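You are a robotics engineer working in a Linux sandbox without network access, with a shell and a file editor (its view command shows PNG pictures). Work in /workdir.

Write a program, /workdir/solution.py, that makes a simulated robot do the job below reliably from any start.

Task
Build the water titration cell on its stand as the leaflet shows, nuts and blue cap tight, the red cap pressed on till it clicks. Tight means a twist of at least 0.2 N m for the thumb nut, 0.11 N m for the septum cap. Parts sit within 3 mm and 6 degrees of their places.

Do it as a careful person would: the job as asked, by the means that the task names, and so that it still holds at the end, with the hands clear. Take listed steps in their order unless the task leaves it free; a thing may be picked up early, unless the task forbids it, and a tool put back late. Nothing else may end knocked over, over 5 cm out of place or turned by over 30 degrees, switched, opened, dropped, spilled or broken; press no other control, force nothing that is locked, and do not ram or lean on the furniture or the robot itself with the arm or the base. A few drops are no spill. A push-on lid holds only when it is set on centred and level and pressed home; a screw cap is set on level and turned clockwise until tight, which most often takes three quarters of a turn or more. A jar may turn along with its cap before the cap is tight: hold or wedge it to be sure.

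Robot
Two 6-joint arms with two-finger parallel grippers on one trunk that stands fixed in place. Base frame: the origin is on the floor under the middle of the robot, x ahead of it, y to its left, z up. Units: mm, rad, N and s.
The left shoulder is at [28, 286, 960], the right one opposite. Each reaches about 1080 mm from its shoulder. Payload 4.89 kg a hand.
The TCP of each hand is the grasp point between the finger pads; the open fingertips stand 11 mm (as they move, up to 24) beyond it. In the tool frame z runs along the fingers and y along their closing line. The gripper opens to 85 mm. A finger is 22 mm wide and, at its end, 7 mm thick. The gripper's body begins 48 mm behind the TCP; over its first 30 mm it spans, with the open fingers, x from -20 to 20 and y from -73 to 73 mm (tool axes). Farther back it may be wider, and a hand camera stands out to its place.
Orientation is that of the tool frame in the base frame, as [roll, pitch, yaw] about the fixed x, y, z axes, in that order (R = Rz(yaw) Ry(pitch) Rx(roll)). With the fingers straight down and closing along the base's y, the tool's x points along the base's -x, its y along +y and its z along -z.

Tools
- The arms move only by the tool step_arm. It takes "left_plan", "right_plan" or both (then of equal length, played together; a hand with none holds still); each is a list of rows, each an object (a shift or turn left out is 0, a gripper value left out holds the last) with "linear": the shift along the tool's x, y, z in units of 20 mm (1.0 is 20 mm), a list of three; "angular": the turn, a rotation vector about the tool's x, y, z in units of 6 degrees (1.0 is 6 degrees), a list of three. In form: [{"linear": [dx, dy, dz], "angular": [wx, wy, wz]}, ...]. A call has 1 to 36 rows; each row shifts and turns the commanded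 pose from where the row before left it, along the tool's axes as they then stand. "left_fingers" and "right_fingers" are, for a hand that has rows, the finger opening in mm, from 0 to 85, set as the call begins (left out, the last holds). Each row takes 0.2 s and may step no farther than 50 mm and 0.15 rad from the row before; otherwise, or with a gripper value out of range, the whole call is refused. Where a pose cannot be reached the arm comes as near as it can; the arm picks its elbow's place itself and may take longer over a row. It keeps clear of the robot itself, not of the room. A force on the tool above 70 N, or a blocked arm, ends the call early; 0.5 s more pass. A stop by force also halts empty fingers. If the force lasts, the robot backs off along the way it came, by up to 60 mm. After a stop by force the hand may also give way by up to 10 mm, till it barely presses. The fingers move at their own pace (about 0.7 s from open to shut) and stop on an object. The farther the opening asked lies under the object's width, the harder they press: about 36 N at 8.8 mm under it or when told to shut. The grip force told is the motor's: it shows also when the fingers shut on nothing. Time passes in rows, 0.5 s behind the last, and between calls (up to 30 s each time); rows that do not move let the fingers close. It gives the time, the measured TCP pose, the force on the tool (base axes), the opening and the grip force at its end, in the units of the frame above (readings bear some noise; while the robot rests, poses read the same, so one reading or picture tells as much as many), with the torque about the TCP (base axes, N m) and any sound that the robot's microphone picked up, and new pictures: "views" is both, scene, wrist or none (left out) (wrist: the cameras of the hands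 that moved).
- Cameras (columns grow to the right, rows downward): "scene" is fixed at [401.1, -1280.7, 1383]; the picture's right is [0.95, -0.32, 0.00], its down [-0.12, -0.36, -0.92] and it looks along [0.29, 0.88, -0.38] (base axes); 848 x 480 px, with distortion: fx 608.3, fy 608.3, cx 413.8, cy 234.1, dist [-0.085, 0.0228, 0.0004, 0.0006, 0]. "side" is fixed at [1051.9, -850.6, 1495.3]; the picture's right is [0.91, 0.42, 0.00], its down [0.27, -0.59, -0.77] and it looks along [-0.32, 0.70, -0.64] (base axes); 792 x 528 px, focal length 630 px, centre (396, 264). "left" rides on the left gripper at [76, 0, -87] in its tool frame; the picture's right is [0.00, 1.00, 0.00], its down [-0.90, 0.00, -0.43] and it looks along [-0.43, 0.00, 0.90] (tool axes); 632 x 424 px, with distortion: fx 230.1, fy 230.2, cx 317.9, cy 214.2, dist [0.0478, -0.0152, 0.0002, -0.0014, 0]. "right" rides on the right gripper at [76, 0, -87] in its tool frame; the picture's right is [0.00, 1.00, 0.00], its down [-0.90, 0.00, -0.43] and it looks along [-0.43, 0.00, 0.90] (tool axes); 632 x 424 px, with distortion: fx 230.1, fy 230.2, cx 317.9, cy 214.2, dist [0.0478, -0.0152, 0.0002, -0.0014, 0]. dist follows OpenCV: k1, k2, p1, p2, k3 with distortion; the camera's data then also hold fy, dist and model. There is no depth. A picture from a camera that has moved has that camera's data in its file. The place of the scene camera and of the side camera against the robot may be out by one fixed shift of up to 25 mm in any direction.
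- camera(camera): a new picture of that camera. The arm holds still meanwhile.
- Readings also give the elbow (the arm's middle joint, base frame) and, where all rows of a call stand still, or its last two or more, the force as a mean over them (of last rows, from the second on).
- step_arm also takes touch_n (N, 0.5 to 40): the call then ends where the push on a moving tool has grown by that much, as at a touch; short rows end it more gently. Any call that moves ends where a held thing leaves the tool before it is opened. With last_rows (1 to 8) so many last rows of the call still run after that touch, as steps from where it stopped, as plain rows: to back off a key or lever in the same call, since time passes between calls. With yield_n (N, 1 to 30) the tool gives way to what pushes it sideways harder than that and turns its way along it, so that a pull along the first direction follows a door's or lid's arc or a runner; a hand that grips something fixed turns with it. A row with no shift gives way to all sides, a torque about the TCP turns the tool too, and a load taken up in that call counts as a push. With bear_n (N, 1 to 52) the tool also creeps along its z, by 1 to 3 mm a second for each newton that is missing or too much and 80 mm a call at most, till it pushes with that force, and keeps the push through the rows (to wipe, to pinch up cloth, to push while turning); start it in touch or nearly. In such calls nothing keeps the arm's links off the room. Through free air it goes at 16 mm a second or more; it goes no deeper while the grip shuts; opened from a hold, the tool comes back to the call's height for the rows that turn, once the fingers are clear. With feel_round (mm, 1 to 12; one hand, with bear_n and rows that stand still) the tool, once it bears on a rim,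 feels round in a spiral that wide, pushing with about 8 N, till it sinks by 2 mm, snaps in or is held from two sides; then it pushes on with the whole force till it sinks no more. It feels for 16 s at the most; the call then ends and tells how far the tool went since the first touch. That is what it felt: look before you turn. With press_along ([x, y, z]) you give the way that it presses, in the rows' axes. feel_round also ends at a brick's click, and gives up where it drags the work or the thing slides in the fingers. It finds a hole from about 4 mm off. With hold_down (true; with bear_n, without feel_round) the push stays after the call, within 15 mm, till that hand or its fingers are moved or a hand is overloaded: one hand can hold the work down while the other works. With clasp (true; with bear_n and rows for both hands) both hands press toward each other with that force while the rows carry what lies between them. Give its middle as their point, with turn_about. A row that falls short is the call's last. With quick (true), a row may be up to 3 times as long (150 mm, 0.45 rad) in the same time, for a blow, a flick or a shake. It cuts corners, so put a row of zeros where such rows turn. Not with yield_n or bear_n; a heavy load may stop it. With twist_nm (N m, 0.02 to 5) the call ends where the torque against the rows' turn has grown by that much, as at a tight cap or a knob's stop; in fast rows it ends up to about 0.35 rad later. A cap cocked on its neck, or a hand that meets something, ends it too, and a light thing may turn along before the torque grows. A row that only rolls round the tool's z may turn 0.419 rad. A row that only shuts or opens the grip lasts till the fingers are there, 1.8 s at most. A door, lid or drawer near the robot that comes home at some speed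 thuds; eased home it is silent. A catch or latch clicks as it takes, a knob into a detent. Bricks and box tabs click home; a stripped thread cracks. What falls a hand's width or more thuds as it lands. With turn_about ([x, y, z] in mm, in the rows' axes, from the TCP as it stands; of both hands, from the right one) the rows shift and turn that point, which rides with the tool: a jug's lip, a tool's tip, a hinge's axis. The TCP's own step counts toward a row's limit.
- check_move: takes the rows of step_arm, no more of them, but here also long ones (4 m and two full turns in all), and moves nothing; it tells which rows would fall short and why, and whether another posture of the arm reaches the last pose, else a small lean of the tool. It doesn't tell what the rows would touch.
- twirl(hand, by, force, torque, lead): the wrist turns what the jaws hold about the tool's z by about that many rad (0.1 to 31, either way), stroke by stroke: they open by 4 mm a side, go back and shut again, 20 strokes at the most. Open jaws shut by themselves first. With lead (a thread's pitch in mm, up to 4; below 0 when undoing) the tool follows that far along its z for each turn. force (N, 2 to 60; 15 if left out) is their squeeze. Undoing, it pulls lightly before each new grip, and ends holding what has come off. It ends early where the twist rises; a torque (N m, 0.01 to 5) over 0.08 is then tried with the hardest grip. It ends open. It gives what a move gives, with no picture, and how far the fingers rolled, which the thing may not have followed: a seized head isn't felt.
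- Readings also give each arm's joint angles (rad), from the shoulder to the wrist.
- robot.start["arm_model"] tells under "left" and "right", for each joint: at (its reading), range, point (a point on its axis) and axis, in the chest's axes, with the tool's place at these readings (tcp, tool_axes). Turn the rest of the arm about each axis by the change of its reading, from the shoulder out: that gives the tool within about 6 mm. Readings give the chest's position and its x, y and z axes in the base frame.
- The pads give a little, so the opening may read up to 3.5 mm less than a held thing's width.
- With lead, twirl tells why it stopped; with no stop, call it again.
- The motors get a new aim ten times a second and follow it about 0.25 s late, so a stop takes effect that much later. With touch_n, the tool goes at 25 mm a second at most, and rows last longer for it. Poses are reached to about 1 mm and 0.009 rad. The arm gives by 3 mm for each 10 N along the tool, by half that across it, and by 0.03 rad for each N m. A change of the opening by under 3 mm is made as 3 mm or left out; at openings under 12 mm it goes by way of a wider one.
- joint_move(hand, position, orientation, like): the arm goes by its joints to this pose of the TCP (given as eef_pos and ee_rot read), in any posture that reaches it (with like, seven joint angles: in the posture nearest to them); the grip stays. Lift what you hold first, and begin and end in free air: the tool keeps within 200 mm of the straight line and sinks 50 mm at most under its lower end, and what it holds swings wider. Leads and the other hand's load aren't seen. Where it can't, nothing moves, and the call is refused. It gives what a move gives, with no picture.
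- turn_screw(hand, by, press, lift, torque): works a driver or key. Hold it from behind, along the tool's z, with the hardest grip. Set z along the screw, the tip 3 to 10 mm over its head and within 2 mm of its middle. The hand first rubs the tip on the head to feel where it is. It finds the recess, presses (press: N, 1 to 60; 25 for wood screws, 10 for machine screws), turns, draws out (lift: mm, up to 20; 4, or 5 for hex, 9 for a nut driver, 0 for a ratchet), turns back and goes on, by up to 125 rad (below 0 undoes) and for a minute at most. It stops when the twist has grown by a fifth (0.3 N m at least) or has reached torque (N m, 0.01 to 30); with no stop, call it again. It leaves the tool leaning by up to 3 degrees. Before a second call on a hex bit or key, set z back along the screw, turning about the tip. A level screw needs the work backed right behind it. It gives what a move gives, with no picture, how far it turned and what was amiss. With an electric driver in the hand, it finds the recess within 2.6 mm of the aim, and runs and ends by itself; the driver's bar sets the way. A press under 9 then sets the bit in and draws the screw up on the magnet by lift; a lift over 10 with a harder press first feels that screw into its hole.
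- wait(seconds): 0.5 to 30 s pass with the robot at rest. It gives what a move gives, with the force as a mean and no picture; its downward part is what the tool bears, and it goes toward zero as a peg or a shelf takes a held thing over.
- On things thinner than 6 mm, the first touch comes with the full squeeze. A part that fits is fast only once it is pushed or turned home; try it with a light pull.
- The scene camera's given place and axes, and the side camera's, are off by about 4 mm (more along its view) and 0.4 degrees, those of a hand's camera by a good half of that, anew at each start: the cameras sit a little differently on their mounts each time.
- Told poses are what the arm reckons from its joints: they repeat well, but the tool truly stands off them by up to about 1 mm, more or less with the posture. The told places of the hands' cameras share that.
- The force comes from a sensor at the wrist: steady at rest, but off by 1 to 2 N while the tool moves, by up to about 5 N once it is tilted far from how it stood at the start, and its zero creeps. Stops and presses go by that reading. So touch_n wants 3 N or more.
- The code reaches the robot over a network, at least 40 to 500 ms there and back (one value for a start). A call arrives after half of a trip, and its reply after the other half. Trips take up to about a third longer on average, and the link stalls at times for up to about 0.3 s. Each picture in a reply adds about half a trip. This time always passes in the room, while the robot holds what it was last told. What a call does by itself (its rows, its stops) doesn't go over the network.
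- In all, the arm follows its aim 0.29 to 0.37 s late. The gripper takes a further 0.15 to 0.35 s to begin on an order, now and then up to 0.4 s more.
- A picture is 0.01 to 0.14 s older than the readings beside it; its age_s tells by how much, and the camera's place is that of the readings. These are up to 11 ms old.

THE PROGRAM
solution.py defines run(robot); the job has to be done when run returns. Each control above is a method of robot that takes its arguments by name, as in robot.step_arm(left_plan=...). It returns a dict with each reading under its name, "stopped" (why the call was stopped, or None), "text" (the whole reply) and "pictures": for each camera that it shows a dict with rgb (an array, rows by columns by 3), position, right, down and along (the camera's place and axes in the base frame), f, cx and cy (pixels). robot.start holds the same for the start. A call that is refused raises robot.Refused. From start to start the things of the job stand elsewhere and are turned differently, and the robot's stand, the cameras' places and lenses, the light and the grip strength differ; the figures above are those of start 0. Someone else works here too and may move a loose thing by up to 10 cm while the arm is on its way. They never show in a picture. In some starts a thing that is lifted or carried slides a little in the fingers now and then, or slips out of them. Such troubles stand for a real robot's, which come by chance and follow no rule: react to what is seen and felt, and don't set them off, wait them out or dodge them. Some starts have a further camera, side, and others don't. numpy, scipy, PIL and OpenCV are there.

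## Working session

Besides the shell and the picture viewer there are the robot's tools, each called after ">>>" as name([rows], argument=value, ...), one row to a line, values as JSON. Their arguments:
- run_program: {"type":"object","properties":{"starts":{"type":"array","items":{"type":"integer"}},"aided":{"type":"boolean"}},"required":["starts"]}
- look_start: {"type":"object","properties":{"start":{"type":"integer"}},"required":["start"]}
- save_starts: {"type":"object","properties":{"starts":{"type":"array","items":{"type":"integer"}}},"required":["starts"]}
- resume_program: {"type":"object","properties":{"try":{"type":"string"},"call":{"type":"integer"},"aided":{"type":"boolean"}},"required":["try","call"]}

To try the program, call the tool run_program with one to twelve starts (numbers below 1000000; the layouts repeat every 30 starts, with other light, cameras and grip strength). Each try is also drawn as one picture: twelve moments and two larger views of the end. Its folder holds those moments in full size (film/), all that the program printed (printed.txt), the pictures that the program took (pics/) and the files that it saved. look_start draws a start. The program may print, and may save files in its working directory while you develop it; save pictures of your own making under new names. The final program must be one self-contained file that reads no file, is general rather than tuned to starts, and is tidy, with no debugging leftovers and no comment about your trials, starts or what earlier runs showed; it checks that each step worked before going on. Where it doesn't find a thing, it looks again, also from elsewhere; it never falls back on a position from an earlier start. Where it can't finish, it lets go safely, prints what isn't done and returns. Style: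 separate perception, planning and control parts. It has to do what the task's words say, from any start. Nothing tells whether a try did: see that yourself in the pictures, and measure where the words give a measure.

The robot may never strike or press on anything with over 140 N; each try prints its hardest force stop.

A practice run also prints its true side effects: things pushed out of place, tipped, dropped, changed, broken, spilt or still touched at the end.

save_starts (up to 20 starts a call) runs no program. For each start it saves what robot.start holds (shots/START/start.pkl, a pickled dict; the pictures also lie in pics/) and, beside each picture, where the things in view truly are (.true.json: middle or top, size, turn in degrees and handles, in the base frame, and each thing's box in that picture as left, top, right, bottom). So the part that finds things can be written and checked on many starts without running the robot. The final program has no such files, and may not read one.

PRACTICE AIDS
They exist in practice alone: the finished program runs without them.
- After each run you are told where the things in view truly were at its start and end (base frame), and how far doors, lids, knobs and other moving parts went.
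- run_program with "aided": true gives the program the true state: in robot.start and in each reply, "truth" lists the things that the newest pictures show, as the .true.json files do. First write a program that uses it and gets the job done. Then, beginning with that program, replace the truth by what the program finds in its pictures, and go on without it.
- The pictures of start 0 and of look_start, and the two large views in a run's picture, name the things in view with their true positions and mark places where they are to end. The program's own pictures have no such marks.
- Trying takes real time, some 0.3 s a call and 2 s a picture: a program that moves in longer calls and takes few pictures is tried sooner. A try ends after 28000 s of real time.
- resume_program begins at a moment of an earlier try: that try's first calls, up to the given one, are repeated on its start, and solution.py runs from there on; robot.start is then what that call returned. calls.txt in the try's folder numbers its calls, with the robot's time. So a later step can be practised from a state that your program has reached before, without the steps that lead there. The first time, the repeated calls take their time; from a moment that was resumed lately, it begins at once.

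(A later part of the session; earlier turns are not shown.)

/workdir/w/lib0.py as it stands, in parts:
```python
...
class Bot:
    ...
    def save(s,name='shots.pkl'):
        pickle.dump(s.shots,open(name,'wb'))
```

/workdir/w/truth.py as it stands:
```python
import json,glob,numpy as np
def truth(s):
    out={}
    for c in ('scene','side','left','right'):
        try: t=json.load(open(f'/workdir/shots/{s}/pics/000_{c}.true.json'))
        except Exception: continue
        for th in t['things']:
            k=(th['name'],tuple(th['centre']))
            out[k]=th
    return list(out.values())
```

```bash
cd /workdir; cat w/exp14.py; ls runs/005_start0/pics; python3 - <<'E'
from PIL import Image
import glob
fs=sorted(glob.glob('runs/005_start0/pics/*.png'))
print(len(fs))
ims=[Image.open(f).convert('RGB').resize((316,212)) for f in fs]
W=Image.new('RGB',(316*4,212*((len(ims)+3)//4)))
for i,im in enumerate(ims): W.paste(im,(316*(i%4),212*(i//4)))
W.save('w/a.png')
E
```

```text
def run(robot):
    job = Builder(Counted(robot)); restore(job); sc = job.scene
    part = sc['stirrer']; shape = part.shape
    spot = free_spots(sc, part)[0] + UP * (BENCH + 4.5); log('SPOT', spot)
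    hand = 'left' if spot[1] > -100 else 'right'; arm = job.use(hand)
    def true():
        for k in range(6):
            arm.look(); ts = [t for t in Counted.truth if t['name'] == 'cell stirrer']
            if ts: break
            arm.rise(50)
        t = ts[0]
        R = rot_z(t['yaw'] * DEG) @ rot_y(np.pi / 2); c = np.array([*t['centre'][:2], BENCH + 4.5])
        return pose(c - R @ shape.middle, R)
    def tool(T, ends):
        yaw = np.arctan2(T[1, 2], T[0, 2]) + np.pi / 2 * ends; w = 25 if ends else 9
        yaw = (yaw - bearing(hand, T[:3, 3]) + np.pi / 2) % np.pi - np.pi / 2 + bearing(hand, T[:3, 3])
        return pose(apply(T, shape.middle) + UP * (finger_tip(w) - 3.8), leaning(yaw, 0)), w
    for rep in range(5):
      for ends, height, by in ((1, 38, 6), (0, 32, 6), (0, 20, 6), (0, 32, 20), (1, 38, 16)):
        G, w = tool(part.pose, ends)
        job.travel(arm, shifted(G, UP * 45), w + 10)
        part.pose = refine(shape, true(), [arm.look()], LYING); G, w = tool(part.pose, ends)
        arm.settle(shifted(G, UP * 45), 1); arm.lower(G[2, 3] + 4); arm.settle(shifted(G, UP * 4), 0.6)
        if arm.lower(G[2, 3] - 6, 1.5, 3): arm.line(shifted(arm.aim, UP * 0.6), 1)
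        arm.jaws(0); w0 = arm.opening; z = arm.pose[2, 3]; G0 = arm.pose; arm.rise(30)
        goal = pose((*spot[:2], z + height), leaning(bearing(hand, spot), 0))
        arm.follow(between(arm.aim, goal, 20, 0.1)); arm.settle(goal, 0.6); arm.play([], still=3); w1 = arm.opening
        before = arm.pose @ inverse(G0) @ part.pose
        arm.jaws(w1 + by); arm.play([], still=8); arm.rise(30); arm.jaws(50)
        part.pose = true(); off = (part.middle - apply(before, shape.middle)) @ arm.pose[:3, :3]
        log('DROP', 'ends' if ends else 'side', height, by, 'w', w0, w1, 'off (tool x, y)', off[:2].round(), 'turn', round((heading(part.pose @ pose(axes=rot_y(-np.pi / 2))) - heading(before @ pose(axes=rot_y(-np.pi / 2)))) / DEG))
000_left.json
000_left.png
000_right.json
000_right.png
000_scene.json
000_scene.png
000_side.json
000_side.png
005_right.json
005_right.png
007_right.json
007_right.png
009_right.json
009_right.png
011_right.json
011_right.png
014_right.json
014_right.png
016_right.json
016_right.png
018_right.json
018_right.png
020_right.json
020_right.png
023_right.json
023_right.png
13
```

View /workdir/w/a.png

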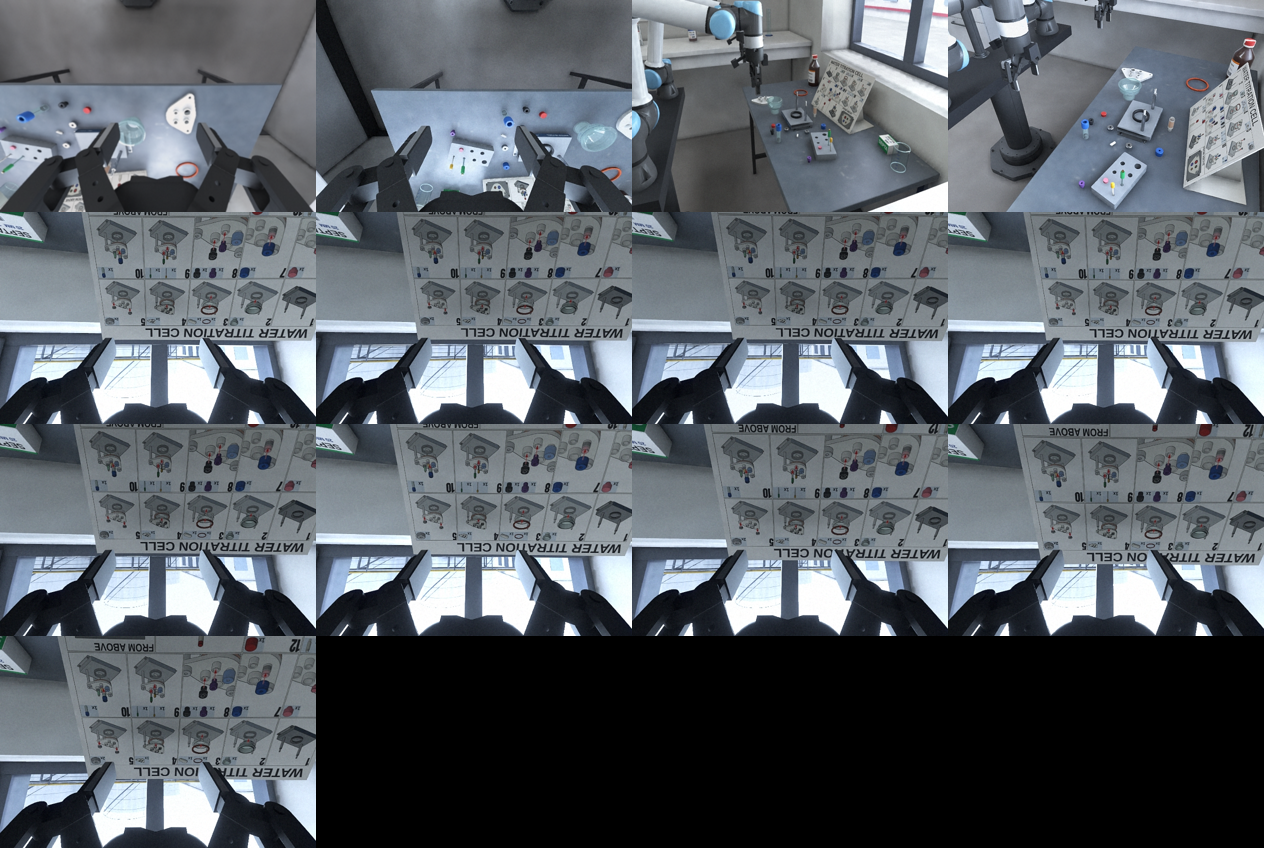

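```bash
cd /workdir; ls runs/006_start26/pics/*.png | tr '\n' ' '; python3 - <<'E'
from PIL import Image
import glob
fs=sorted(glob.glob('runs/006_start26/pics/*right.png'))[2:5]
ims=[Image.open(f).convert('RGB').rotate(180) for f in fs]
im=ims[1].crop((100,100,532,424)).resize((1296,972),Image.LANCZOS)
im.save('w/a.png')
E
grep -h DROP runs/02[3-8]*/log.txt runs/030*/log.txt | head -30
```

```text
runs/006_start26/pics/000_left.png runs/006_start26/pics/000_right.png runs/006_start26/pics/000_scene.png runs/006_start26/pics/000_side.png runs/006_start26/pics/003_right.png runs/006_start26/pics/006_right.png runs/006_start26/pics/008_right.png runs/006_start26/pics/010_right.png runs/006_start26/pics/013_right.png runs/006_start26/pics/015_right.png runs/006_start26/pics/017_right.png runs/006_start26/pics/020_right.png runs/006_start26/pics/022_right.png runs/006_start26/pics/024_right.png DROP ends 40 6 w 24.9 24.9 off (tool x, y) [-1.  4.] turn 2
DROP side 32 6 w 9.3 9.3 off (tool x, y) [0. 6.] turn -3
DROP ends 40 3 w 24.9 24.9 off (tool x, y) [29. 29.] turn -12
DROP ends 38 6 w 24.9 24.9 off (tool x, y) [24. 43.] turn -123
DROP side 32 6 w 9.3 9.3 off (tool x, y) [-9. 28.] turn -1
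DROP side 20 6 w 9.3 9.3 off (tool x, y) [-9. -0.] turn 2
DROP side 32 20 w 9.3 9.3 off (tool x, y) [ -0. -18.] turn 129
DROP ends 38 16 w 24.9 24.9 off (tool x, y) [  1. -32.] turn 2
DROP ends 38 6 w 24.9 24.9 off (tool x, y) [  0. -18.] turn -7
DROP side 32 6 w 9.3 9.3 off (tool x, y) [  2. -14.] turn 0
DROP side 20 6 w 9.3 9.3 off (tool x, y) [-0. 34.] turn -5
DROP side 32 20 w 9.3 9.3 off (tool x, y) [ 2. 68.] turn 0
```

View /workdir/w/a.png

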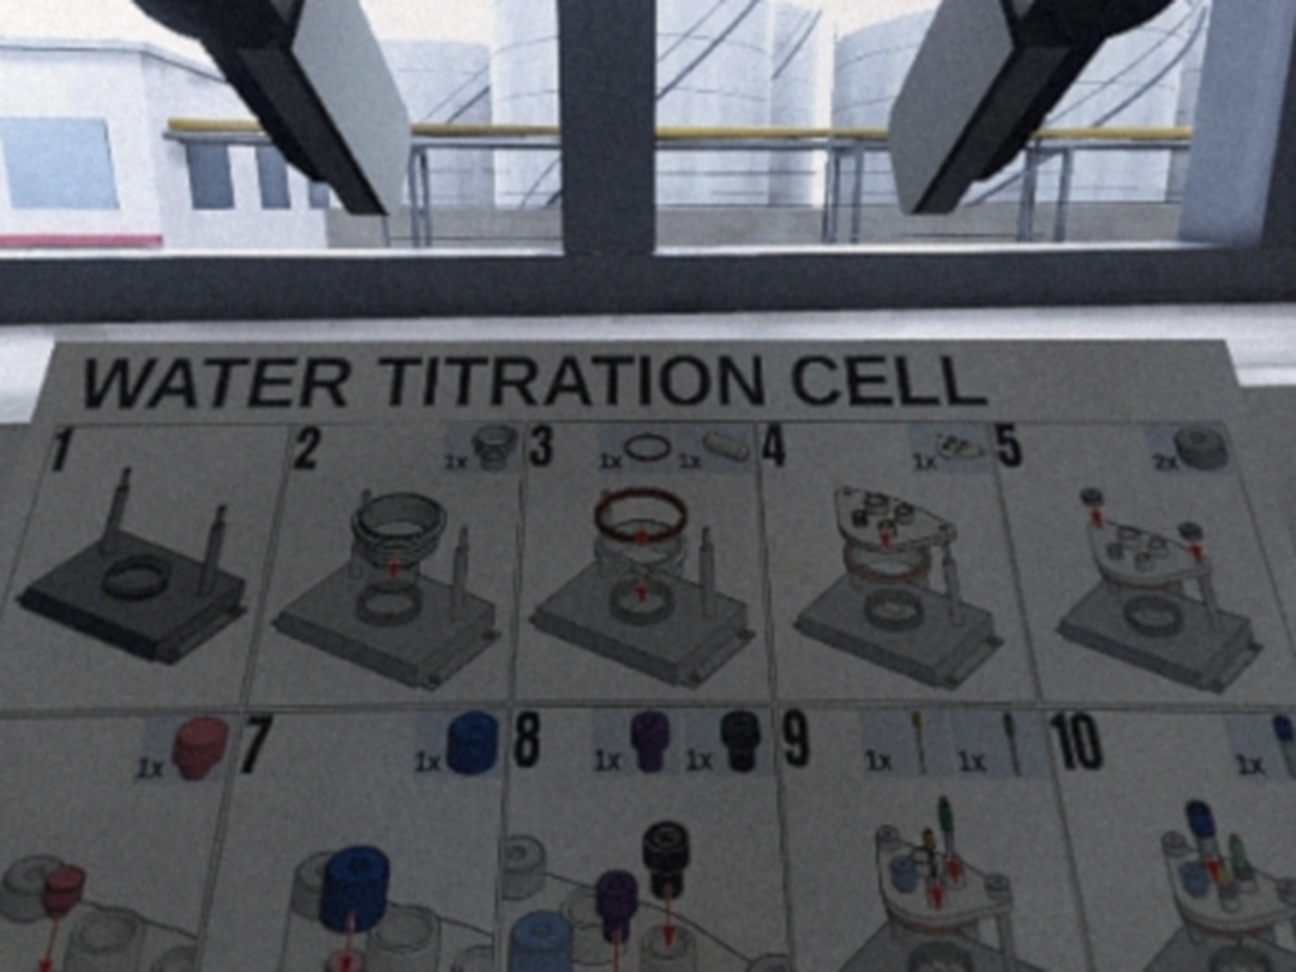

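```bash
cd /workdir; grep "SIGHT stirrer" runs/038*/log.txt runs/033*/log.txt | cut -c1-120; cat w/show.py; cat w/off.py; cat w/lib7.py | head -40
```

```text
runs/038_start620/log.txt:   SIGHT stirrer [0.13 1.07 0.  ] 0.05 1
runs/038_start621/log.txt:   SIGHT stirrer [ 0.36 -2.7   0.  ] 0.21 16
runs/038_start622/log.txt:   SIGHT stirrer [-15.77   0.32   0.  ] 0.34 164
runs/038_start623/log.txt:   SIGHT stirrer [10.81 -2.21  0.  ] 0.48 16
runs/038_start624/log.txt:   SIGHT stirrer [-0.98 -1.28  0.  ] 0.4 1
runs/038_start625/log.txt:   SIGHT stirrer [-10.75  10.84   0.  ] 0.11 0
runs/038_start626/log.txt:   SIGHT stirrer [16.61 -1.36  0.  ] 0.33 165
runs/038_start627/log.txt:   SIGHT stirrer [1.61 2.51 0.  ] 0.34 164
runs/038_start628/log.txt:   SIGHT stirrer [1.54 9.13 0.  ] 0.55 1
runs/038_start629/log.txt:   SIGHT stirrer [8.21 0.89 0.  ] 0.15 1
runs/038_start630/log.txt:   SIGHT stirrer [-7.04  2.72  0.  ] 0.46 13
runs/038_start631/log.txt:   SIGHT stirrer [1.22 3.2  0.  ] 0.36 1
runs/033_start600/log.txt:   SIGHT stirrer [-4.76 -3.66  0.  ] 0.46 0
runs/033_start606/log.txt:   SIGHT stirrer [-3.94  3.89  0.  ] 0.43 2
runs/033_start607/log.txt:   SIGHT stirrer [16.6  -6.87  0.  ] 0.39 164
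runs/033_start611/log.txt:   SIGHT stirrer [-0.36  3.71  0.  ] 0.3 164
runs/033_start612/log.txt:   SIGHT stirrer [15.88  1.22  0.  ] 0.36 0
runs/033_start613/log.txt:   SIGHT stirrer [-8.13 -3.81  0.  ] 0.5 43
runs/033_start614/log.txt:   SIGHT stirrer [0.71 7.34 0.  ] 0.08 79
runs/033_start615/log.txt:   SIGHT stirrer [7.43 1.69 0.  ] 0.17 164
runs/033_start616/log.txt:   SIGHT stirrer [ 7.36 -2.93  0.  ] 0.45 165
runs/033_start617/log.txt:   SIGHT stirrer [-2.9  -6.22  0.  ] 0.46 168
runs/033_start618/log.txt:   SIGHT stirrer [-14.88  -3.65   0.  ] 0.26 15
runs/033_start619/log.txt:   SIGHT stirrer [ 0.76 -1.15  0.  ] 0.39 1
"""show.py run:shot[,shot] ... [-r radius px] [-s scale] [-k kinds] [-p] : crops round the fingertips, with the scene's belief drawn"""
from off import *
import argparse
ap=argparse.ArgumentParser(); ap.add_argument('w',nargs='+'); ap.add_argument('-r',type=int,default=100); ap.add_argument('-s',type=int,default=3); ap.add_argument('-k',default=''); ap.add_argument('-p',action='store_true'); ap.add_argument('-c',type=int,default=3); ap.add_argument('-z',type=float,default=45); ap.add_argument('-f',action='store_true'); ap.add_argument('-g',type=float,default=1.0)
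a=ap.parse_args(); ims=[]
for w in a.w:
    run,ns=w.split(':'); D={d['n']:d for d in shots(run)}
    for n in ns.split(','):
        d=D[int(n)] if int(n)>0 else D[max(D)+int(n)]; v=view_of(d); v.raw=(255*(v.raw/255.)**(1/a.g)).astype(np.uint8)
        TH=[(k,d['tool']@ih if ih is not None and not f else T) for k,T,f,ih in d['things']]
        items=[(SHAPES[k],T) for k,T in TH if not a.k or k in a.k.split(',')]
        crop=None if a.f else (apply(d['tool'],(0,0,a.z)),a.r)
        if a.p: ims.append(draw(v,[],a.s,crop))
        if a.k!='none': ims.append(draw(v,items,a.s,crop,others=[(SHAPES[k],T) for k,T in TH]))
sheet(ims,min(a.c,len(ims)),'a.png')
"""offline helper: loads the real source + saved views"""
import glob, pickle, os, sys, time
sys.path.insert(0, '/workdir/w')
src = ''.join(open(f).read() for f in sorted(glob.glob('/workdir/w/src/*.py')))
open('/tmp/all_src.py', 'w').write(src)
def log(*a): print(*a)
def trace(*a): pass
def keep(*a): pass
def log_truth(*a): pass
exec(compile(src, '/tmp/all_src.py', 'exec'))
np.set_printoptions(precision=2, suppress=True, linewidth=200)
from truth import truth
def shots(run):
    out = []
    with open(f'/workdir/runs/{run}/views.pkl', 'rb') as f:
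        while True:
            try: d = pickle.load(f)
            except EOFError: break
            d['picture']['rgb'] = cv2.imdecode(d['picture'].pop('png'), 1); out.append(d)
    return out
def view_of(d, cam=None):
    if cam is None: cam = Camera(); cam.mount = d['mount'].copy(); cam.neutral = d.get('neutral')
    v = HandView(d['picture'], cam, d['tool'], d['opening'])
    v.hand, v.raw = d['hand'], d['picture']['rgb']
    return v
SURVEYS = {int(p.split('start')[-1]): os.path.basename(p) for p in sorted(glob.glob('/workdir/runs/01[23]_start*'))}
def draw(view, items, scale=2, crop=None, colour=(0, 255, 0), others=()):
    im = cv2.resize(view.raw, None, fx=scale, fy=scale, interpolation=cv2.INTER_CUBIC)
    for shape, T in items:
        p, _ = view.edges(shape, T, others)
        if len(p):
            for u in view.project(p):
                cv2.circle(im, tuple(np.round(((u + 0.5) * scale - 0.5)).astype(int)), 0 if scale < 4 else 1, colour, -1)
    if crop is not None:
        c = (view.project(crop[0]) + 0.5) * scale; r = crop[1] * scale
        im = cv2.getRectSubPix(im, (2 * r, 2 * r), (float(round(c[0])) - 0.5, float(round(c[1])) - 0.5))
    return im
def sheet(ims, cols, path):
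    ims = list(ims); ims += [ims[0] * 0] * (-len(ims) % cols)
    cv2.imwrite(path, np.vstack([np.hstack(ims[i:i + cols]) for i in range(0, len(ims), cols)])[..., ::-1])
NAMES = {'titration cell': 'cell', 'cell stirrer': 'stirrer', 'seal ring': 'seal ring', 'cell cover': 'cover', 'septum': 'septum', 'electrode bush': 'bush', 'bored stopper': 'stopper',
         'indicator electrode': 'indicator', 'drain tube': 'drain', 'generator electrode': 'generator', 'drying tube': 'drying tube', 'thumb nut': 'nut', 'septum cap': 'blue cap',
         'drying tube cap': 'red cap', 'electrode holder': 'holder'}
def true_poses(s):
    out = []
    for t in truth(s % 30):
        k = NAMES.get(t['name'])
        if not k: continue
        sh = SHAPES[k]; R = rot_z(t['yaw'] * DEG)
        if k == 'stirrer': R = R @ rot_y(np.pi / 2)
        elif t['tilt'] > 170: R = R @ rot_y(np.pi)
        elif t['tilt'] > 60: R = R @ rot_y(t['tilt'] * DEG)
        c = np.array(t['centre'], float)
        if t['tilt'] < 10 and k != 'stirrer': c[2] = (744 if k in ('drain', 'indicator') else 764 if k == 'septum' else 740) + sh.height / 2
        if k == 'stirrer': c[2] = 744.5
        out.append((k, pose(c - R @ sh.middle, R), t['tilt']))
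    return out
ROUGH = pickle.load(open('/workdir/w/stand_rough.pkl', 'rb'))
def state(run, tag):
    L=[l for l in open(f'/workdir/runs/{run}/state.txt') if f"'tag': '{tag}'" in l][-1]
    def rich(x):
        if isinstance(x, dict): return np.array(x['nd']) if 'nd' in x else {k: rich(v) for k, v in x.items()}
        return [rich(v) for v in x] if isinstance(x, list) else x
    st=rich(eval(L)); sc=Scene()
    for t,d in zip((sc.stand, sc.leaflet, sc.holder, *sc.parts), st['things']): t.__dict__.update(d)
    return sc
```

```bash
cd /workdir/w; cat src/10_shape.py src/20_view.py
```

```text
# ======================================================================================================
# Shapes
# ======================================================================================================

class Tube:
    """A cylinder along z, with a bore if `inner` is given. Clear tubes hide nothing."""

    def __init__(self, outer, low, high, inner=0.0, at=(0, 0), colour=None, clear=False, edges='tbijs'):
        self.outer, self.low, self.high, self.inner = outer, low, high, inner
        self.at = np.array([at[0], at[1], 0.0])
        self.colour, self.clear, self.kinds = colour, clear, edges

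    def edges(self, eye, spacing):
        """Points and tangents of the top and bottom rims (t, b), those of the bore (i, j) and the sides (s)."""
        for kind, radius, z in zip('tbij', (self.outer, self.outer, self.inner, self.inner), (self.high, self.low) * 2):
            if kind in self.kinds and radius:
                ring = circle(int(np.clip(2 * np.pi * radius / spacing, 6, 72)))
                yield self.at + ring * radius + UP * z, np.cross(UP, ring)
        to_eye = (eye - self.at)[:2]
        if 's' in self.kinds and np.linalg.norm(to_eye) > 1.05 * self.outer:
            length = self.high - self.low
            n = int(np.clip(length / spacing + 0.5, 1, 24))
            z = self.low + (np.arange(n) + 0.5) * length / n
            for sign in (-1, 1):
                a = np.arctan2(to_eye[1], to_eye[0]) + sign * np.arccos(self.outer / np.linalg.norm(to_eye))
                yield self.at + self.outer * np.array([np.cos(a), np.sin(a), 0]) + np.outer(z, UP), np.tile(UP, (n, 1))

    def hides(self, points, eye):
        p, d = points - self.at, eye - points
        with np.errstate(divide='ignore', invalid='ignore'):
            a, b = (self.low + 0.1 - p[:, 2]) / d[:, 2], (self.high - 0.1 - p[:, 2]) / d[:, 2]
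            first, last = np.maximum(np.minimum(a, b), 0), np.minimum(np.maximum(a, b), 1)
            nearest = np.clip(-(p[:, :2] * d[:, :2]).sum(1) / ((d[:, :2] ** 2).sum(1) + 1e-9), first, last)
            r_first, r_last, r_nearest = (np.linalg.norm(p[:, :2] + t[:, None] * d[:, :2], axis=1)
                                          for t in (first, last, nearest))
            bore = self.inner + 0.1 if self.inner else -1
            return (first < last) & (r_nearest < self.outer - 0.1) & (np.maximum(r_first, r_last) > bore)

    def surface(self, spacing, margin=0.0):
        """Points on the wall and both ends, `margin` away from the rims."""
        heights = np.linspace(self.low + margin, self.high - margin, int((self.high - self.low) / spacing) + 2)
        radii = np.linspace(self.inner + margin, self.outer - margin, int((self.outer - self.inner) / spacing) + 2)
        rings = [(self.outer, z) for z in heights] + [(r, z) for r in radii for z in (self.low, self.high)]
        return np.vstack([self.at + circle(int(2 * np.pi * r / spacing) + 4) * r + UP * z for r, z in rings])


class Slab:
    """A convex outline (anticlockwise) drawn out along z."""

    def __init__(self, outline, low, high, colour=None, edges='t'):
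        self.corners = np.column_stack([outline, np.zeros(len(outline))])
        self.sides = np.roll(self.corners, -1, 0) - self.corners
        self.normals = unit(np.cross(self.sides, UP))
        self.low, self.high, self.colour, self.clear, self.kinds = low, high, colour, False, edges

    @classmethod
    def box(cls, x0, x1, y0, y1, low, high, **options):
        return cls([(x0, y0), (x1, y0), (x1, y1), (x0, y1)], low, high, **options)

    def rim(self, spacing):
        lengths = np.linalg.norm(self.sides, axis=1)
        ends = np.cumsum(lengths)
        along = np.arange(spacing / 2, ends[-1], spacing)
        side = np.searchsorted(ends, along)
        tangents = unit(self.sides)[side]
        return self.corners[side] + tangents * (along - (ends - lengths)[side])[:, None], tangents

    def edges(self, eye, spacing):
        points, tangents = self.rim(2 * spacing)
        for kind, z in (('t', self.high), ('b', self.low)):
            if kind in self.kinds:
                yield points + UP * z, tangents

    def hides(self, points, eye):
        normals = np.vstack([self.normals, UP, -UP])
        limits = np.r_[(self.normals * self.corners).sum(1), self.high, -self.low] - 0.1
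        room, rate = limits - points @ normals.T, (eye - points) @ normals.T + 1e-9
        first = np.where(rate < 0, room / rate, 0).max(1)
        last = np.where(rate > 0, room / rate, 1).min(1)
        return np.maximum(first, 0) < np.minimum(last, 1)

    def surface(self, spacing, margin=0.0):
        rim = self.rim(spacing)[0]
        wall = [rim + UP * z for z in np.linspace(self.low + margin, self.high - margin,
                                                  int((self.high - self.low) / spacing) + 2)]
        lo, hi = self.corners.min(0), self.corners.max(0)
        grid = np.array(list(itertools.product(np.arange(lo[0], hi[0], spacing), np.arange(lo[1], hi[1], spacing),
                                               [self.high])))
        inside = (grid @ self.normals.T < (self.normals * self.corners).sum(1) - margin).all(1)
        return np.vstack(wall + [grid[inside], self.corners + UP * self.high])


class Shape:
    """Tubes and slabs in one frame, whose origin is the middle of the underside."""

    def __init__(self, *pieces, spacing=3.0):
        self.pieces = pieces
        self.cloud = np.vstack([piece.surface(spacing) for piece in pieces])
        self.height = self.cloud[:, 2].max()
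        self.radius = np.linalg.norm(self.cloud[:, :2], axis=1).max()
        self.small = bool(self.radius < 20)
        self.middle = UP * self.height / 2
        self.extent = np.linalg.norm(self.cloud - self.middle, axis=1).max()
        painted = [piece for piece in pieces if piece.colour]
        self.colour = painted[0].colour if painted else None
        self.paint = np.vstack([piece.surface(spacing, 1.2) for piece in painted or pieces])

    def hides(self, points, eye):
        hidden = np.zeros(len(points), bool)
        for piece in self.pieces:
            if not piece.clear:
                hidden |= piece.hides(points, eye)
        return hidden

    def edges(self, eye, spacing):
        points, tangents = map(np.vstack, zip(*(e for piece in self.pieces for e in piece.edges(eye, spacing))))
        seen = ~self.hides(points, eye)
        return points[seen], tangents[seen]

    def outline(self, level):
        """The edges on one level, as seen from straight above."""
        points, tangents = self.edges(UP * 1e5, 0.5)
        on_it = (np.abs(points[:, 2] - level) < 0.6) & (tangents[:, 2] == 0)
        return points[on_it], tangents[on_it]


# ======================================================================================================
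# Perception
# ======================================================================================================

# Hue (degrees), its spread and the least chroma of each colour, against the bench as the neutral one.
HUES = {'red': (34, 11, 0.3), 'orange': (50, 10, 0.4), 'pink': (24, 14, 0.17), 'yellow': (75, 14, 0.28),
        'green': (163, 25, 0.2), 'blue': (-117, 18, 0.27), 'purple': (-51, 22, 0.14), 'tan': (58, 14, 0.2)}


def ramp(x, low, high):
    return np.clip((x - low) / (high - low), 0, 1)


def camera_pose(picture):
    axes = np.column_stack([picture[k] for k in ('right', 'down', 'along')])
    return pose(picture['position'], Rotation.from_matrix(axes).as_matrix())


class Camera:
    """What is learned about a camera: the correction of its told pose, and the bench's colour in it."""

    def __init__(self):
        self.mount = np.eye(4)
        self.neutral = None


class View:
    """One picture, less the parts that the boxes in `masked` cover."""

    def __init__(self, picture, camera, masked=()):
        self.told = camera_pose(picture)
        self.camera = camera
        self.focal = np.array([picture['f'], picture.get('fy', picture['f'])])
        self.centre = np.array([picture['cx'], picture['cy']])
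        self.dist = np.array(picture.get('dist', np.zeros(5)), float)
        raw = picture['rgb'].astype(np.float32)
        grain = 1.5 * np.median(np.abs(raw - cv2.blur(raw, (3, 3))))
        self.rgb = cv2.GaussianBlur(raw, (0, 0), 0.7 + 0.08 * min(grain, 6))
        self.floor = 1.5 + 0.25 * grain
        self.slant = slant_field(self.rgb, self.floor)
        self.free = self.uncovered(masked)
        self.clipped = np.float32(self.rgb.max(2) > 250)
        self.glare = np.float32(cv2.erode(self.rgb.min(2), None) > 250)
        if camera.neutral is None:
            camera.neutral = np.median(self.rgb[self.free > 0], axis=0)
        self.tints = {}

    def uncovered(self, boxes):
        free = np.zeros(self.rgb.shape[:2], np.uint8)
        free[4:-4, 4:-4] = 1
        for corners in boxes:
            outline = cv2.convexHull(np.round(self.project(corners)).astype(np.int32))
            cv2.fillConvexPoly(free, outline, 0)
            cv2.polylines(free, [outline], True, 0, 3)
        return free

    def tint(self, colour):
        """How much each pixel has this colour (0 to 1). Black and white are judged against their surroundings;
        'edgy' stands for any edge.
        """
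        if colour == 'edgy':
            return np.hypot(self.slant[..., 0], self.slant[..., 1])
        if colour not in self.tints:
            r, g, b = np.log((self.rgb + 8) / (self.camera.neutral + 8)).transpose(2, 0, 1)
            hue = (r - g) / 2 ** 0.5 + 1j * (r + g - 2 * b) / 6 ** 0.5
            if colour in HUES:
                angle, spread, chroma = HUES[colour]
                off = np.angle(hue * np.exp(-1j * angle * DEG)) / (spread * DEG)
                tint = np.exp(-off ** 4) * ramp(np.abs(hue), 0.4 * chroma, chroma)
            else:
                light = self.rgb.mean(2)
                wide, close = (cv2.resize(cv2.medianBlur(light[::4, ::4].astype(np.uint8), size), light.shape[::-1])
                               for size in (29, 9))
                contrast = np.log((light + 8) / (8.0 + (np.minimum(wide, close) if colour == 'white' else wide)))
                low, high = {'black': (-0.1, -0.45), 'white': (0.1, 0.35), 'metal': (-0.5, -0.1)}[colour]
                tint = ramp(contrast, low, high) * ramp(np.abs(hue), 0.3, 0.2)
            self.tints[colour] = tint.astype(np.float32)
        return self.tints[colour]

    @property
    def frame(self):
        return self.told @ self.camera.mount

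    @property
    def eye(self):
        return self.frame[:3, 3]

    def project(self, points):
        frame = self.frame
        p = (points - frame[:3, 3]) @ frame[:3, :3]
        depth = np.maximum(p[..., 2], 1e-2)
        x, y = np.clip(p[..., 0] / depth, -4, 4), np.clip(p[..., 1] / depth, -4, 4)
        k1, k2, p1, p2, k3 = self.dist
        r2 = np.minimum(x * x + y * y, 3.0)
        gain = 1 + r2 * (k1 + r2 * (k2 + r2 * k3))
        return np.stack([x * gain + 2 * p1 * x * y + p2 * (r2 + 2 * x * x),
                         y * gain + p1 * (r2 + 2 * y * y) + 2 * p2 * x * y], -1) * self.focal + self.centre

    @staticmethod
    def read(image, pixels, how=cv2.INTER_LINEAR):
        grid = pixels.astype(np.float32).reshape(len(pixels), -1, 2)
        return cv2.remap(image, grid, None, how).reshape(pixels.shape[:-1] + image.shape[2:])

    def shows(self, pixels):
        return self.read(self.free, pixels, cv2.INTER_NEAREST) > 0

    def edges(self, shape, T, others=(), spacing=3.0):
        """The edges of a shape at T that face this camera: their points and their normals in the picture."""
        eye = self.eye
        step = spacing * np.linalg.norm(eye - T[:3, 3]) / self.focal[0]
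        points, tangents = shape.edges(apply(inverse(T), eye), step)
        points, tangents = apply(T, points), tangents @ T[:3, :3].T
        seen = self.unhidden(points, others) & (np.abs((unit(points - eye) * tangents).sum(1)) < 0.93)
        points, tangents = points[seen], tangents[seen]
        along = unit(self.project(points + 0.1 * tangents) - self.project(points))
        return points, np.column_stack([-along[:, 1], along[:, 0]])

    def unhidden(self, points, others):
        """Which points none of the `others` (shapes with poses) hides."""
        eye, seen = self.eye, np.ones(len(points), bool)
        sight = unit(points - eye)
        for shape, T in others:
            to_it = apply(T, shape.middle) - eye
            near = seen & (to_it @ to_it - (sight @ to_it) ** 2 < shape.extent ** 2)
            if near.any():
                back = inverse(T)
                seen[near] = ~shape.hides(apply(back, points[near]), apply(back, eye))
        return seen

    def agreement(self, pixels, normals):
        """1 where the picture has an edge with this normal, 0 where it has none, -1 where one crosses."""
        slant = self.read(self.slant, pixels)
        nx, ny = normals[..., 0], normals[..., 1]
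        return slant[..., 0] * (nx * nx - ny * ny) + slant[..., 1] * 2 * nx * ny

    def nearest_edges(self, pixels, normals, reach):
        """How far along each normal the likeliest edge lies (px), and how clear it is (0 to 1)."""
        steps = np.arange(-reach - 1, reach + 1.01, 0.5)
        line = pixels[:, None] + normals[:, None] * steps[:, None]
        colours = self.read(self.rgb, line, cv2.INTER_CUBIC)
        slope = np.linalg.norm(colours[:, 2:] - colours[:, :-2], axis=2)
        before, here, after, steps = slope[:, :-2], slope[:, 1:-1], slope[:, 2:], steps[2:-2]
        fits = np.maximum(self.agreement(line[:, 2:-2], normals[:, None]), 0) * self.shows(line[:, 2:-2])
        merit = (here > before) * (here >= after) * fits * np.sqrt(here) * np.exp(-(steps / reach) ** 2)
        best = np.arange(len(pixels)), merit.argmax(1)
        a, b, c = before[best], here[best], after[best]
        offset = steps[best[1]] + 0.25 * np.clip((a - c) / (a - 2 * b + c - 1e-6), -2, 2)
        return offset, (merit[best] > 0) * fits[best] * np.minimum(b / (6 * self.floor), 1)


class HandView(View):
    """A picture from a hand's camera, less the parts that the hand covers."""

    def __init__(self, picture, camera, tool, opening):
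        self.tool, self.opening = tool, opening
        self.boxes = apply(tool, hand_corners(opening)[:12])
        super().__init__(picture, camera, self.boxes)

    def with_fingers(self):
        """The same picture with the fingertips left in, and their frame."""
        view = copy.copy(self)
        view.free = self.uncovered(self.boxes[4:])
        return view, self.tool @ pose(axes=rot_x(np.pi / 2))


def slant_field(rgb, floor):
    """The direction of the colour gradient as a doubled angle, fading where it is weaker than `floor`."""
    gx, gy = (cv2.Sobel(rgb, cv2.CV_32F, *order, scale=0.125) for order in ((1, 0), (0, 1)))
    xx, yy, xy = (gx * gx).sum(2), (gy * gy).sum(2), (gx * gy).sum(2)
    return np.dstack([xx - yy, 2 * xy]) / (xx + yy + np.float32(3 * floor ** 2))[..., None]


def edge_match(shape, T, views, shifts=None, others=()):
    """Mean agreement of the pictures with a shape's edges, at T or at each of several shifts from it.

    An edge that is lost in glare counts little against it.
    """
    moves = np.zeros((1, 3)) if shifts is None else shifts
    total, count = np.zeros(len(moves)), np.zeros(len(moves))
    for view in views:
        points, normals = view.edges(shape, T, others)
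        if len(points):
            pixels = view.project(points + moves[:, None])
            shown = view.shows(pixels)
            total += (view.agreement(pixels, normals) * shown).sum(1)
            count += (shown * (1 - 0.7 * view.read(view.glare, pixels))).sum(1)
    match = total / (count + 8)
    return match[0] if shifts is None else match


ON_BENCH = (5, 5, 0, 0, 0, 0)
FLAT = (5, 5, 0, 0, 0, 0.1)
FREE = (4, 4, 4, 0.1, 0.1, 0.1)
MOUNT_DOUBT = np.array([2.5, 2.5, 2.5, 0.005, 0.005, 0.005])


def twist(step):
    return pose(step[:3], Rotation.from_rotvec(step[3:]).as_matrix())


def untwist(T):
    return np.r_[T[:3, 3], Rotation.from_matrix(T[:3, :3]).as_rotvec()]


def edge_equations(view, shape, T, reach, others):
    """Each edge point, the gradient of its picture position along its normal, its offset and its weight."""
    points, normals = view.edges(shape, T, others)
    pixels = view.project(points)
    shown = view.shows(pixels) if len(points) else np.zeros(0, bool)
    if not shown.any():
        return None
    points, normals, pixels = points[shown], normals[shown], pixels[shown]
    offset, weight = view.nearest_edges(pixels, normals, reach)
    gradient = ((view.project(points[:, None] + 0.1 * np.eye(3)) - pixels[:, None]) * normals[:, None]).sum(2) / 0.1
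    return points, gradient, offset, weight


def fit(items, reaches=(5, 3, 2, 1.5), others=(), camera=None, axes=np.eye(3)):
    """Moves shapes till their edges lie on those in the pictures, and returns their poses.

    An item is a shape, a first pose, its views and the doubt about its shifts and turns along `axes` (0: fixed).
    If a camera is given, its mount is corrected along with them.
    """
    poses = [item[1] for item in items]
    doubt = np.concatenate([item[3] for item in items] + [MOUNT_DOUBT * bool(camera)]).astype(float)
    moved = np.zeros(len(doubt))
    for reach in reaches:
        rows, offsets, weights = [], [], []
        for k, (shape, _, views, _) in enumerate(items):
            middle = apply(poses[k], shape.middle)
            for view in views:
                found = edge_equations(view, shape, poses[k], reach, others)
                if found is None:
                    continue
                points, gradient, offset, weight = found
                block = np.zeros((len(points), len(doubt)))
                block[:, 6 * k:6 * k + 6] = np.hstack([gradient @ axes, np.cross(points - middle, gradient) @ axes])
                if view.camera is camera:
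                    own = view.frame[:3, :3]
                    block[:, -6:] = -np.hstack([gradient @ own, np.cross(points - view.eye, gradient) @ own])
                rows.append(block * doubt), offsets.append(offset), weights.append(weight)
        if not rows:
            break
        rows, offsets, weights = np.vstack(rows), np.concatenate(offsets), np.concatenate(weights)
        if camera:
            moved[-6:] = untwist(camera.mount) / MOUNT_DOUBT
        step = np.zeros(len(doubt))
        for _ in range(6):
            weighted = rows * (weights / (1 + ((offsets - rows @ step) / (0.3 * reach)) ** 2) ** 2)[:, None]
            step = np.linalg.solve(weighted.T @ rows + np.eye(len(doubt)), weighted.T @ offsets - moved)
        moved += step
        step = (step * doubt).reshape(-1, 6)
        for k, item in enumerate(items):
            spin = Rotation.from_rotvec(axes @ step[k, 3:]).as_matrix()
            poses[k] = shifted(turned(poses[k], spin, apply(poses[k], item[0].middle)), axes @ step[k, :3])
        if camera:
            camera.mount = camera.mount @ twist(step[-1])
    return poses


def refine(shape, T, views, doubt, **options):
    return fit([(shape, T, views, doubt)], **options)[0]


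def colour_match(shape, T, views, others=()):
    """How much of a shape's painted surface has its colour in the pictures."""
    total, count = 0.0, 0.0
    points = apply(T, shape.paint)
    for view in views:
        pixels = view.project(points)
        seen = view.shows(pixels) & view.unhidden(points, [(shape, T), *others])
        weight = seen / np.linalg.norm(view.eye - T[:3, 3]) ** 2
        tint = view.read(view.tint(shape.colour), pixels)
        washed_out = view.read(view.clipped, pixels) * (1 - tint) * (shape.colour in HUES)
        total, count = total + weight @ tint, count + weight @ (1 - 0.85 * washed_out)
    return total / count if count else 0.0


def clarities(shape, T, views, others=()):
    """How sharply the pictures show each point of a shape's edges (0 to 1)."""
    found = [[]]
    for view in views:
        points, normals = view.edges(shape, T, others, 1.5)
        pixels = view.project(points)
        shown = view.shows(pixels) if len(points) else np.zeros(0, bool)
        if shown.any():
            pixels, normals = pixels[shown], normals[shown]
            step = np.linalg.norm(view.read(view.rgb, pixels + normals) - view.read(view.rgb, pixels - normals), axis=1)
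            found.append(np.maximum(view.agreement(pixels, normals), 0) * np.minimum(step / (24 * view.floor), 1))
    return np.concatenate(found)


def likeness(shape, T, views, others=()):
    """How much the pictures look like this shape at T (0 to 1). Metal is told from a shadow by its sharp edges."""
    match = edge_match(shape, T, views, others=others)
    if shape.colour == 'metal' and match > 0:
        match = min(match, 1.5 * clarities(shape, T, views, others).mean())
    return match * min(1.0, 0.1 + 1.5 * colour_match(shape, T, views, others)) if shape.colour else match


def shows_through(shape, T, views, others):
    """How clearly the pictures show those edges of the other things that a shape at T would hide."""
    total, count, middle = 0.0, 8, apply(T, shape.middle)
    near = [(other, P) for other, P in others if cdist([middle], apply(P, other.cloud)).min() < 2 * shape.extent]
    for view, (other, P) in itertools.product(views, near):
        points, normals = view.edges(other, P, others)
        hidden = ~view.unhidden(points, [(shape, T)])
        if hidden.any():
            pixels = view.project(points[hidden])
            total += view.agreement(pixels, normals[hidden]) @ view.shows(pixels)
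            count += view.shows(pixels).sum()
    return total / count


def clearer(shape, T, rival, views, others=()):
    """By how much the pictures favour a rival pose over T. Clear edges count for a pose, faint ones against it."""
    own, rivals = (clarities(shape, P, views, others) - 0.39 for P in (T, rival))
    return (rivals.sum() - own.sum()) / (1 + (len(own) + len(rivals)) / 2)


class Chart:
    """A level grid round a frame's origin, on which pictures are laid out as if seen from straight above."""

    def __init__(self, frame, low, high, cell):
        self.frame, self.low, self.cell = frame, low, cell
        x, y = np.meshgrid(np.arange(low[0], high[0], cell), np.arange(low[1], high[1], cell))
        self.points = apply(frame, np.dstack([x, y, 0 * x]))
        self.points[..., 2] = BENCH

    def vacant(self, others):
        """0 under and close by the `others`, 1 elsewhere."""
        vacant = np.ones(self.points.shape[:2], np.uint8)
        for shape, T in others:
            cells = (apply(inverse(self.frame) @ T, shape.cloud)[:, :2] - self.low) / self.cell
            cv2.fillConvexPoly(vacant, cv2.convexHull(np.round(cells).astype(np.int32)), 0)
        return cv2.erode(vacant, None)

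    def drape(self, others):
        """Lifts the grid onto the tops of the `others`."""
        tops = np.full(self.points.shape[:2], BENCH)
        for shape, T in others:
            points = apply(T, shape.cloud)
            x, y = np.round((apply(inverse(self.frame), points)[:, :2] - self.low) / self.cell).astype(int).T
            on_it = (x >= 0) & (x < tops.shape[1]) & (y >= 0) & (y < tops.shape[0])
            np.maximum.at(tops, (y[on_it], x[on_it]), points[on_it, 2])
        self.points[..., 2] = cv2.morphologyEx(tops, cv2.MORPH_CLOSE, np.ones((3, 3)))

    def blobs(self, views, colour, height, radius):
        """How much of a disc round each grid point, `height` above the bench, has this colour."""
        total, count = 0, 0
        for view in views:
            pixels = view.project(self.points + UP * height)
            weight = view.shows(pixels) * np.float32(300 / np.linalg.norm(self.points - view.eye, axis=2)) ** 3
            total, count = total + view.read(view.tint(colour), pixels) * weight, count + weight
        mean = total / (count + 0.05)
        inside, around = (cv2.GaussianBlur(mean, (0, 0), k * radius / self.cell) for k in (0.5, 1.5))
        return inside - 0.7 * around

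    def outlines(self, views, points, tangents, yaws):
        """The best agreement of a level outline with the pictures at each grid point, and its yaw."""
        slant, count = 0, 0
        for view in views:
            pixels = view.project(self.points + UP * points[:, 2].mean())
            weight = cv2.erode(np.float32(view.shows(pixels)), None)
            weight *= np.float32(300 / np.linalg.norm(self.points - view.eye, axis=2)) ** 2
            slant = slant + slant_field(view.read(view.rgb, pixels), view.floor) * weight[..., None]
            count = count + weight
        slant = slant / (count[..., None] + 0.3 * np.median(count[count > 0]) if count.any() else 1)
        n = int(np.linalg.norm(points[:, :2], axis=1).max() / self.cell) + 2
        scores = []
        for yaw in yaws:
            axes = self.frame[:3, :3].T @ rot_z(yaw)
            (x, y, _), (tx, ty, _) = np.round(axes @ points.T / self.cell).astype(int) + n, axes @ tangents.T
            mask = np.zeros((2, 2 * n + 1, 2 * n + 1), np.float32)
            np.add.at(mask, (0, y, x), ty * ty - tx * tx)
            np.add.at(mask, (1, y, x), -2 * tx * ty)
            scores.append(sum(cv2.filter2D(slant[..., k], -1, mask[k] / len(x), borderType=cv2.BORDER_CONSTANT)
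                              for k in (0, 1)))
        return np.max(scores, 0), np.asarray(yaws)[np.argmax(scores, 0)]

    def peaks(self, score, count, least):
        """The grid indices of the highest peaks."""
        top = (score == maximum_filter(score, int(12 / self.cell) * 2 + 1)) & (score > max(least, 0.35 * score.max()))
        return [tuple(k) for k in np.argwhere(top)[np.argsort(-score[top])[:count]]]


def level_shifts(reach, step):
    line = np.arange(-reach, reach + step / 2, step)
    return np.array(list(itertools.product(line, line, [0.0])))


def best_of(shape, poses, views, shifts, others=()):
    """The best match among these poses, each tried at all the shifts."""
    matches = np.array([edge_match(shape, T, views, shifts, others) for T in poses])
    k, j = np.unravel_index(matches.argmax(), matches.shape)
    return matches[k, j], shifted(poses[k], shifts[j])
```

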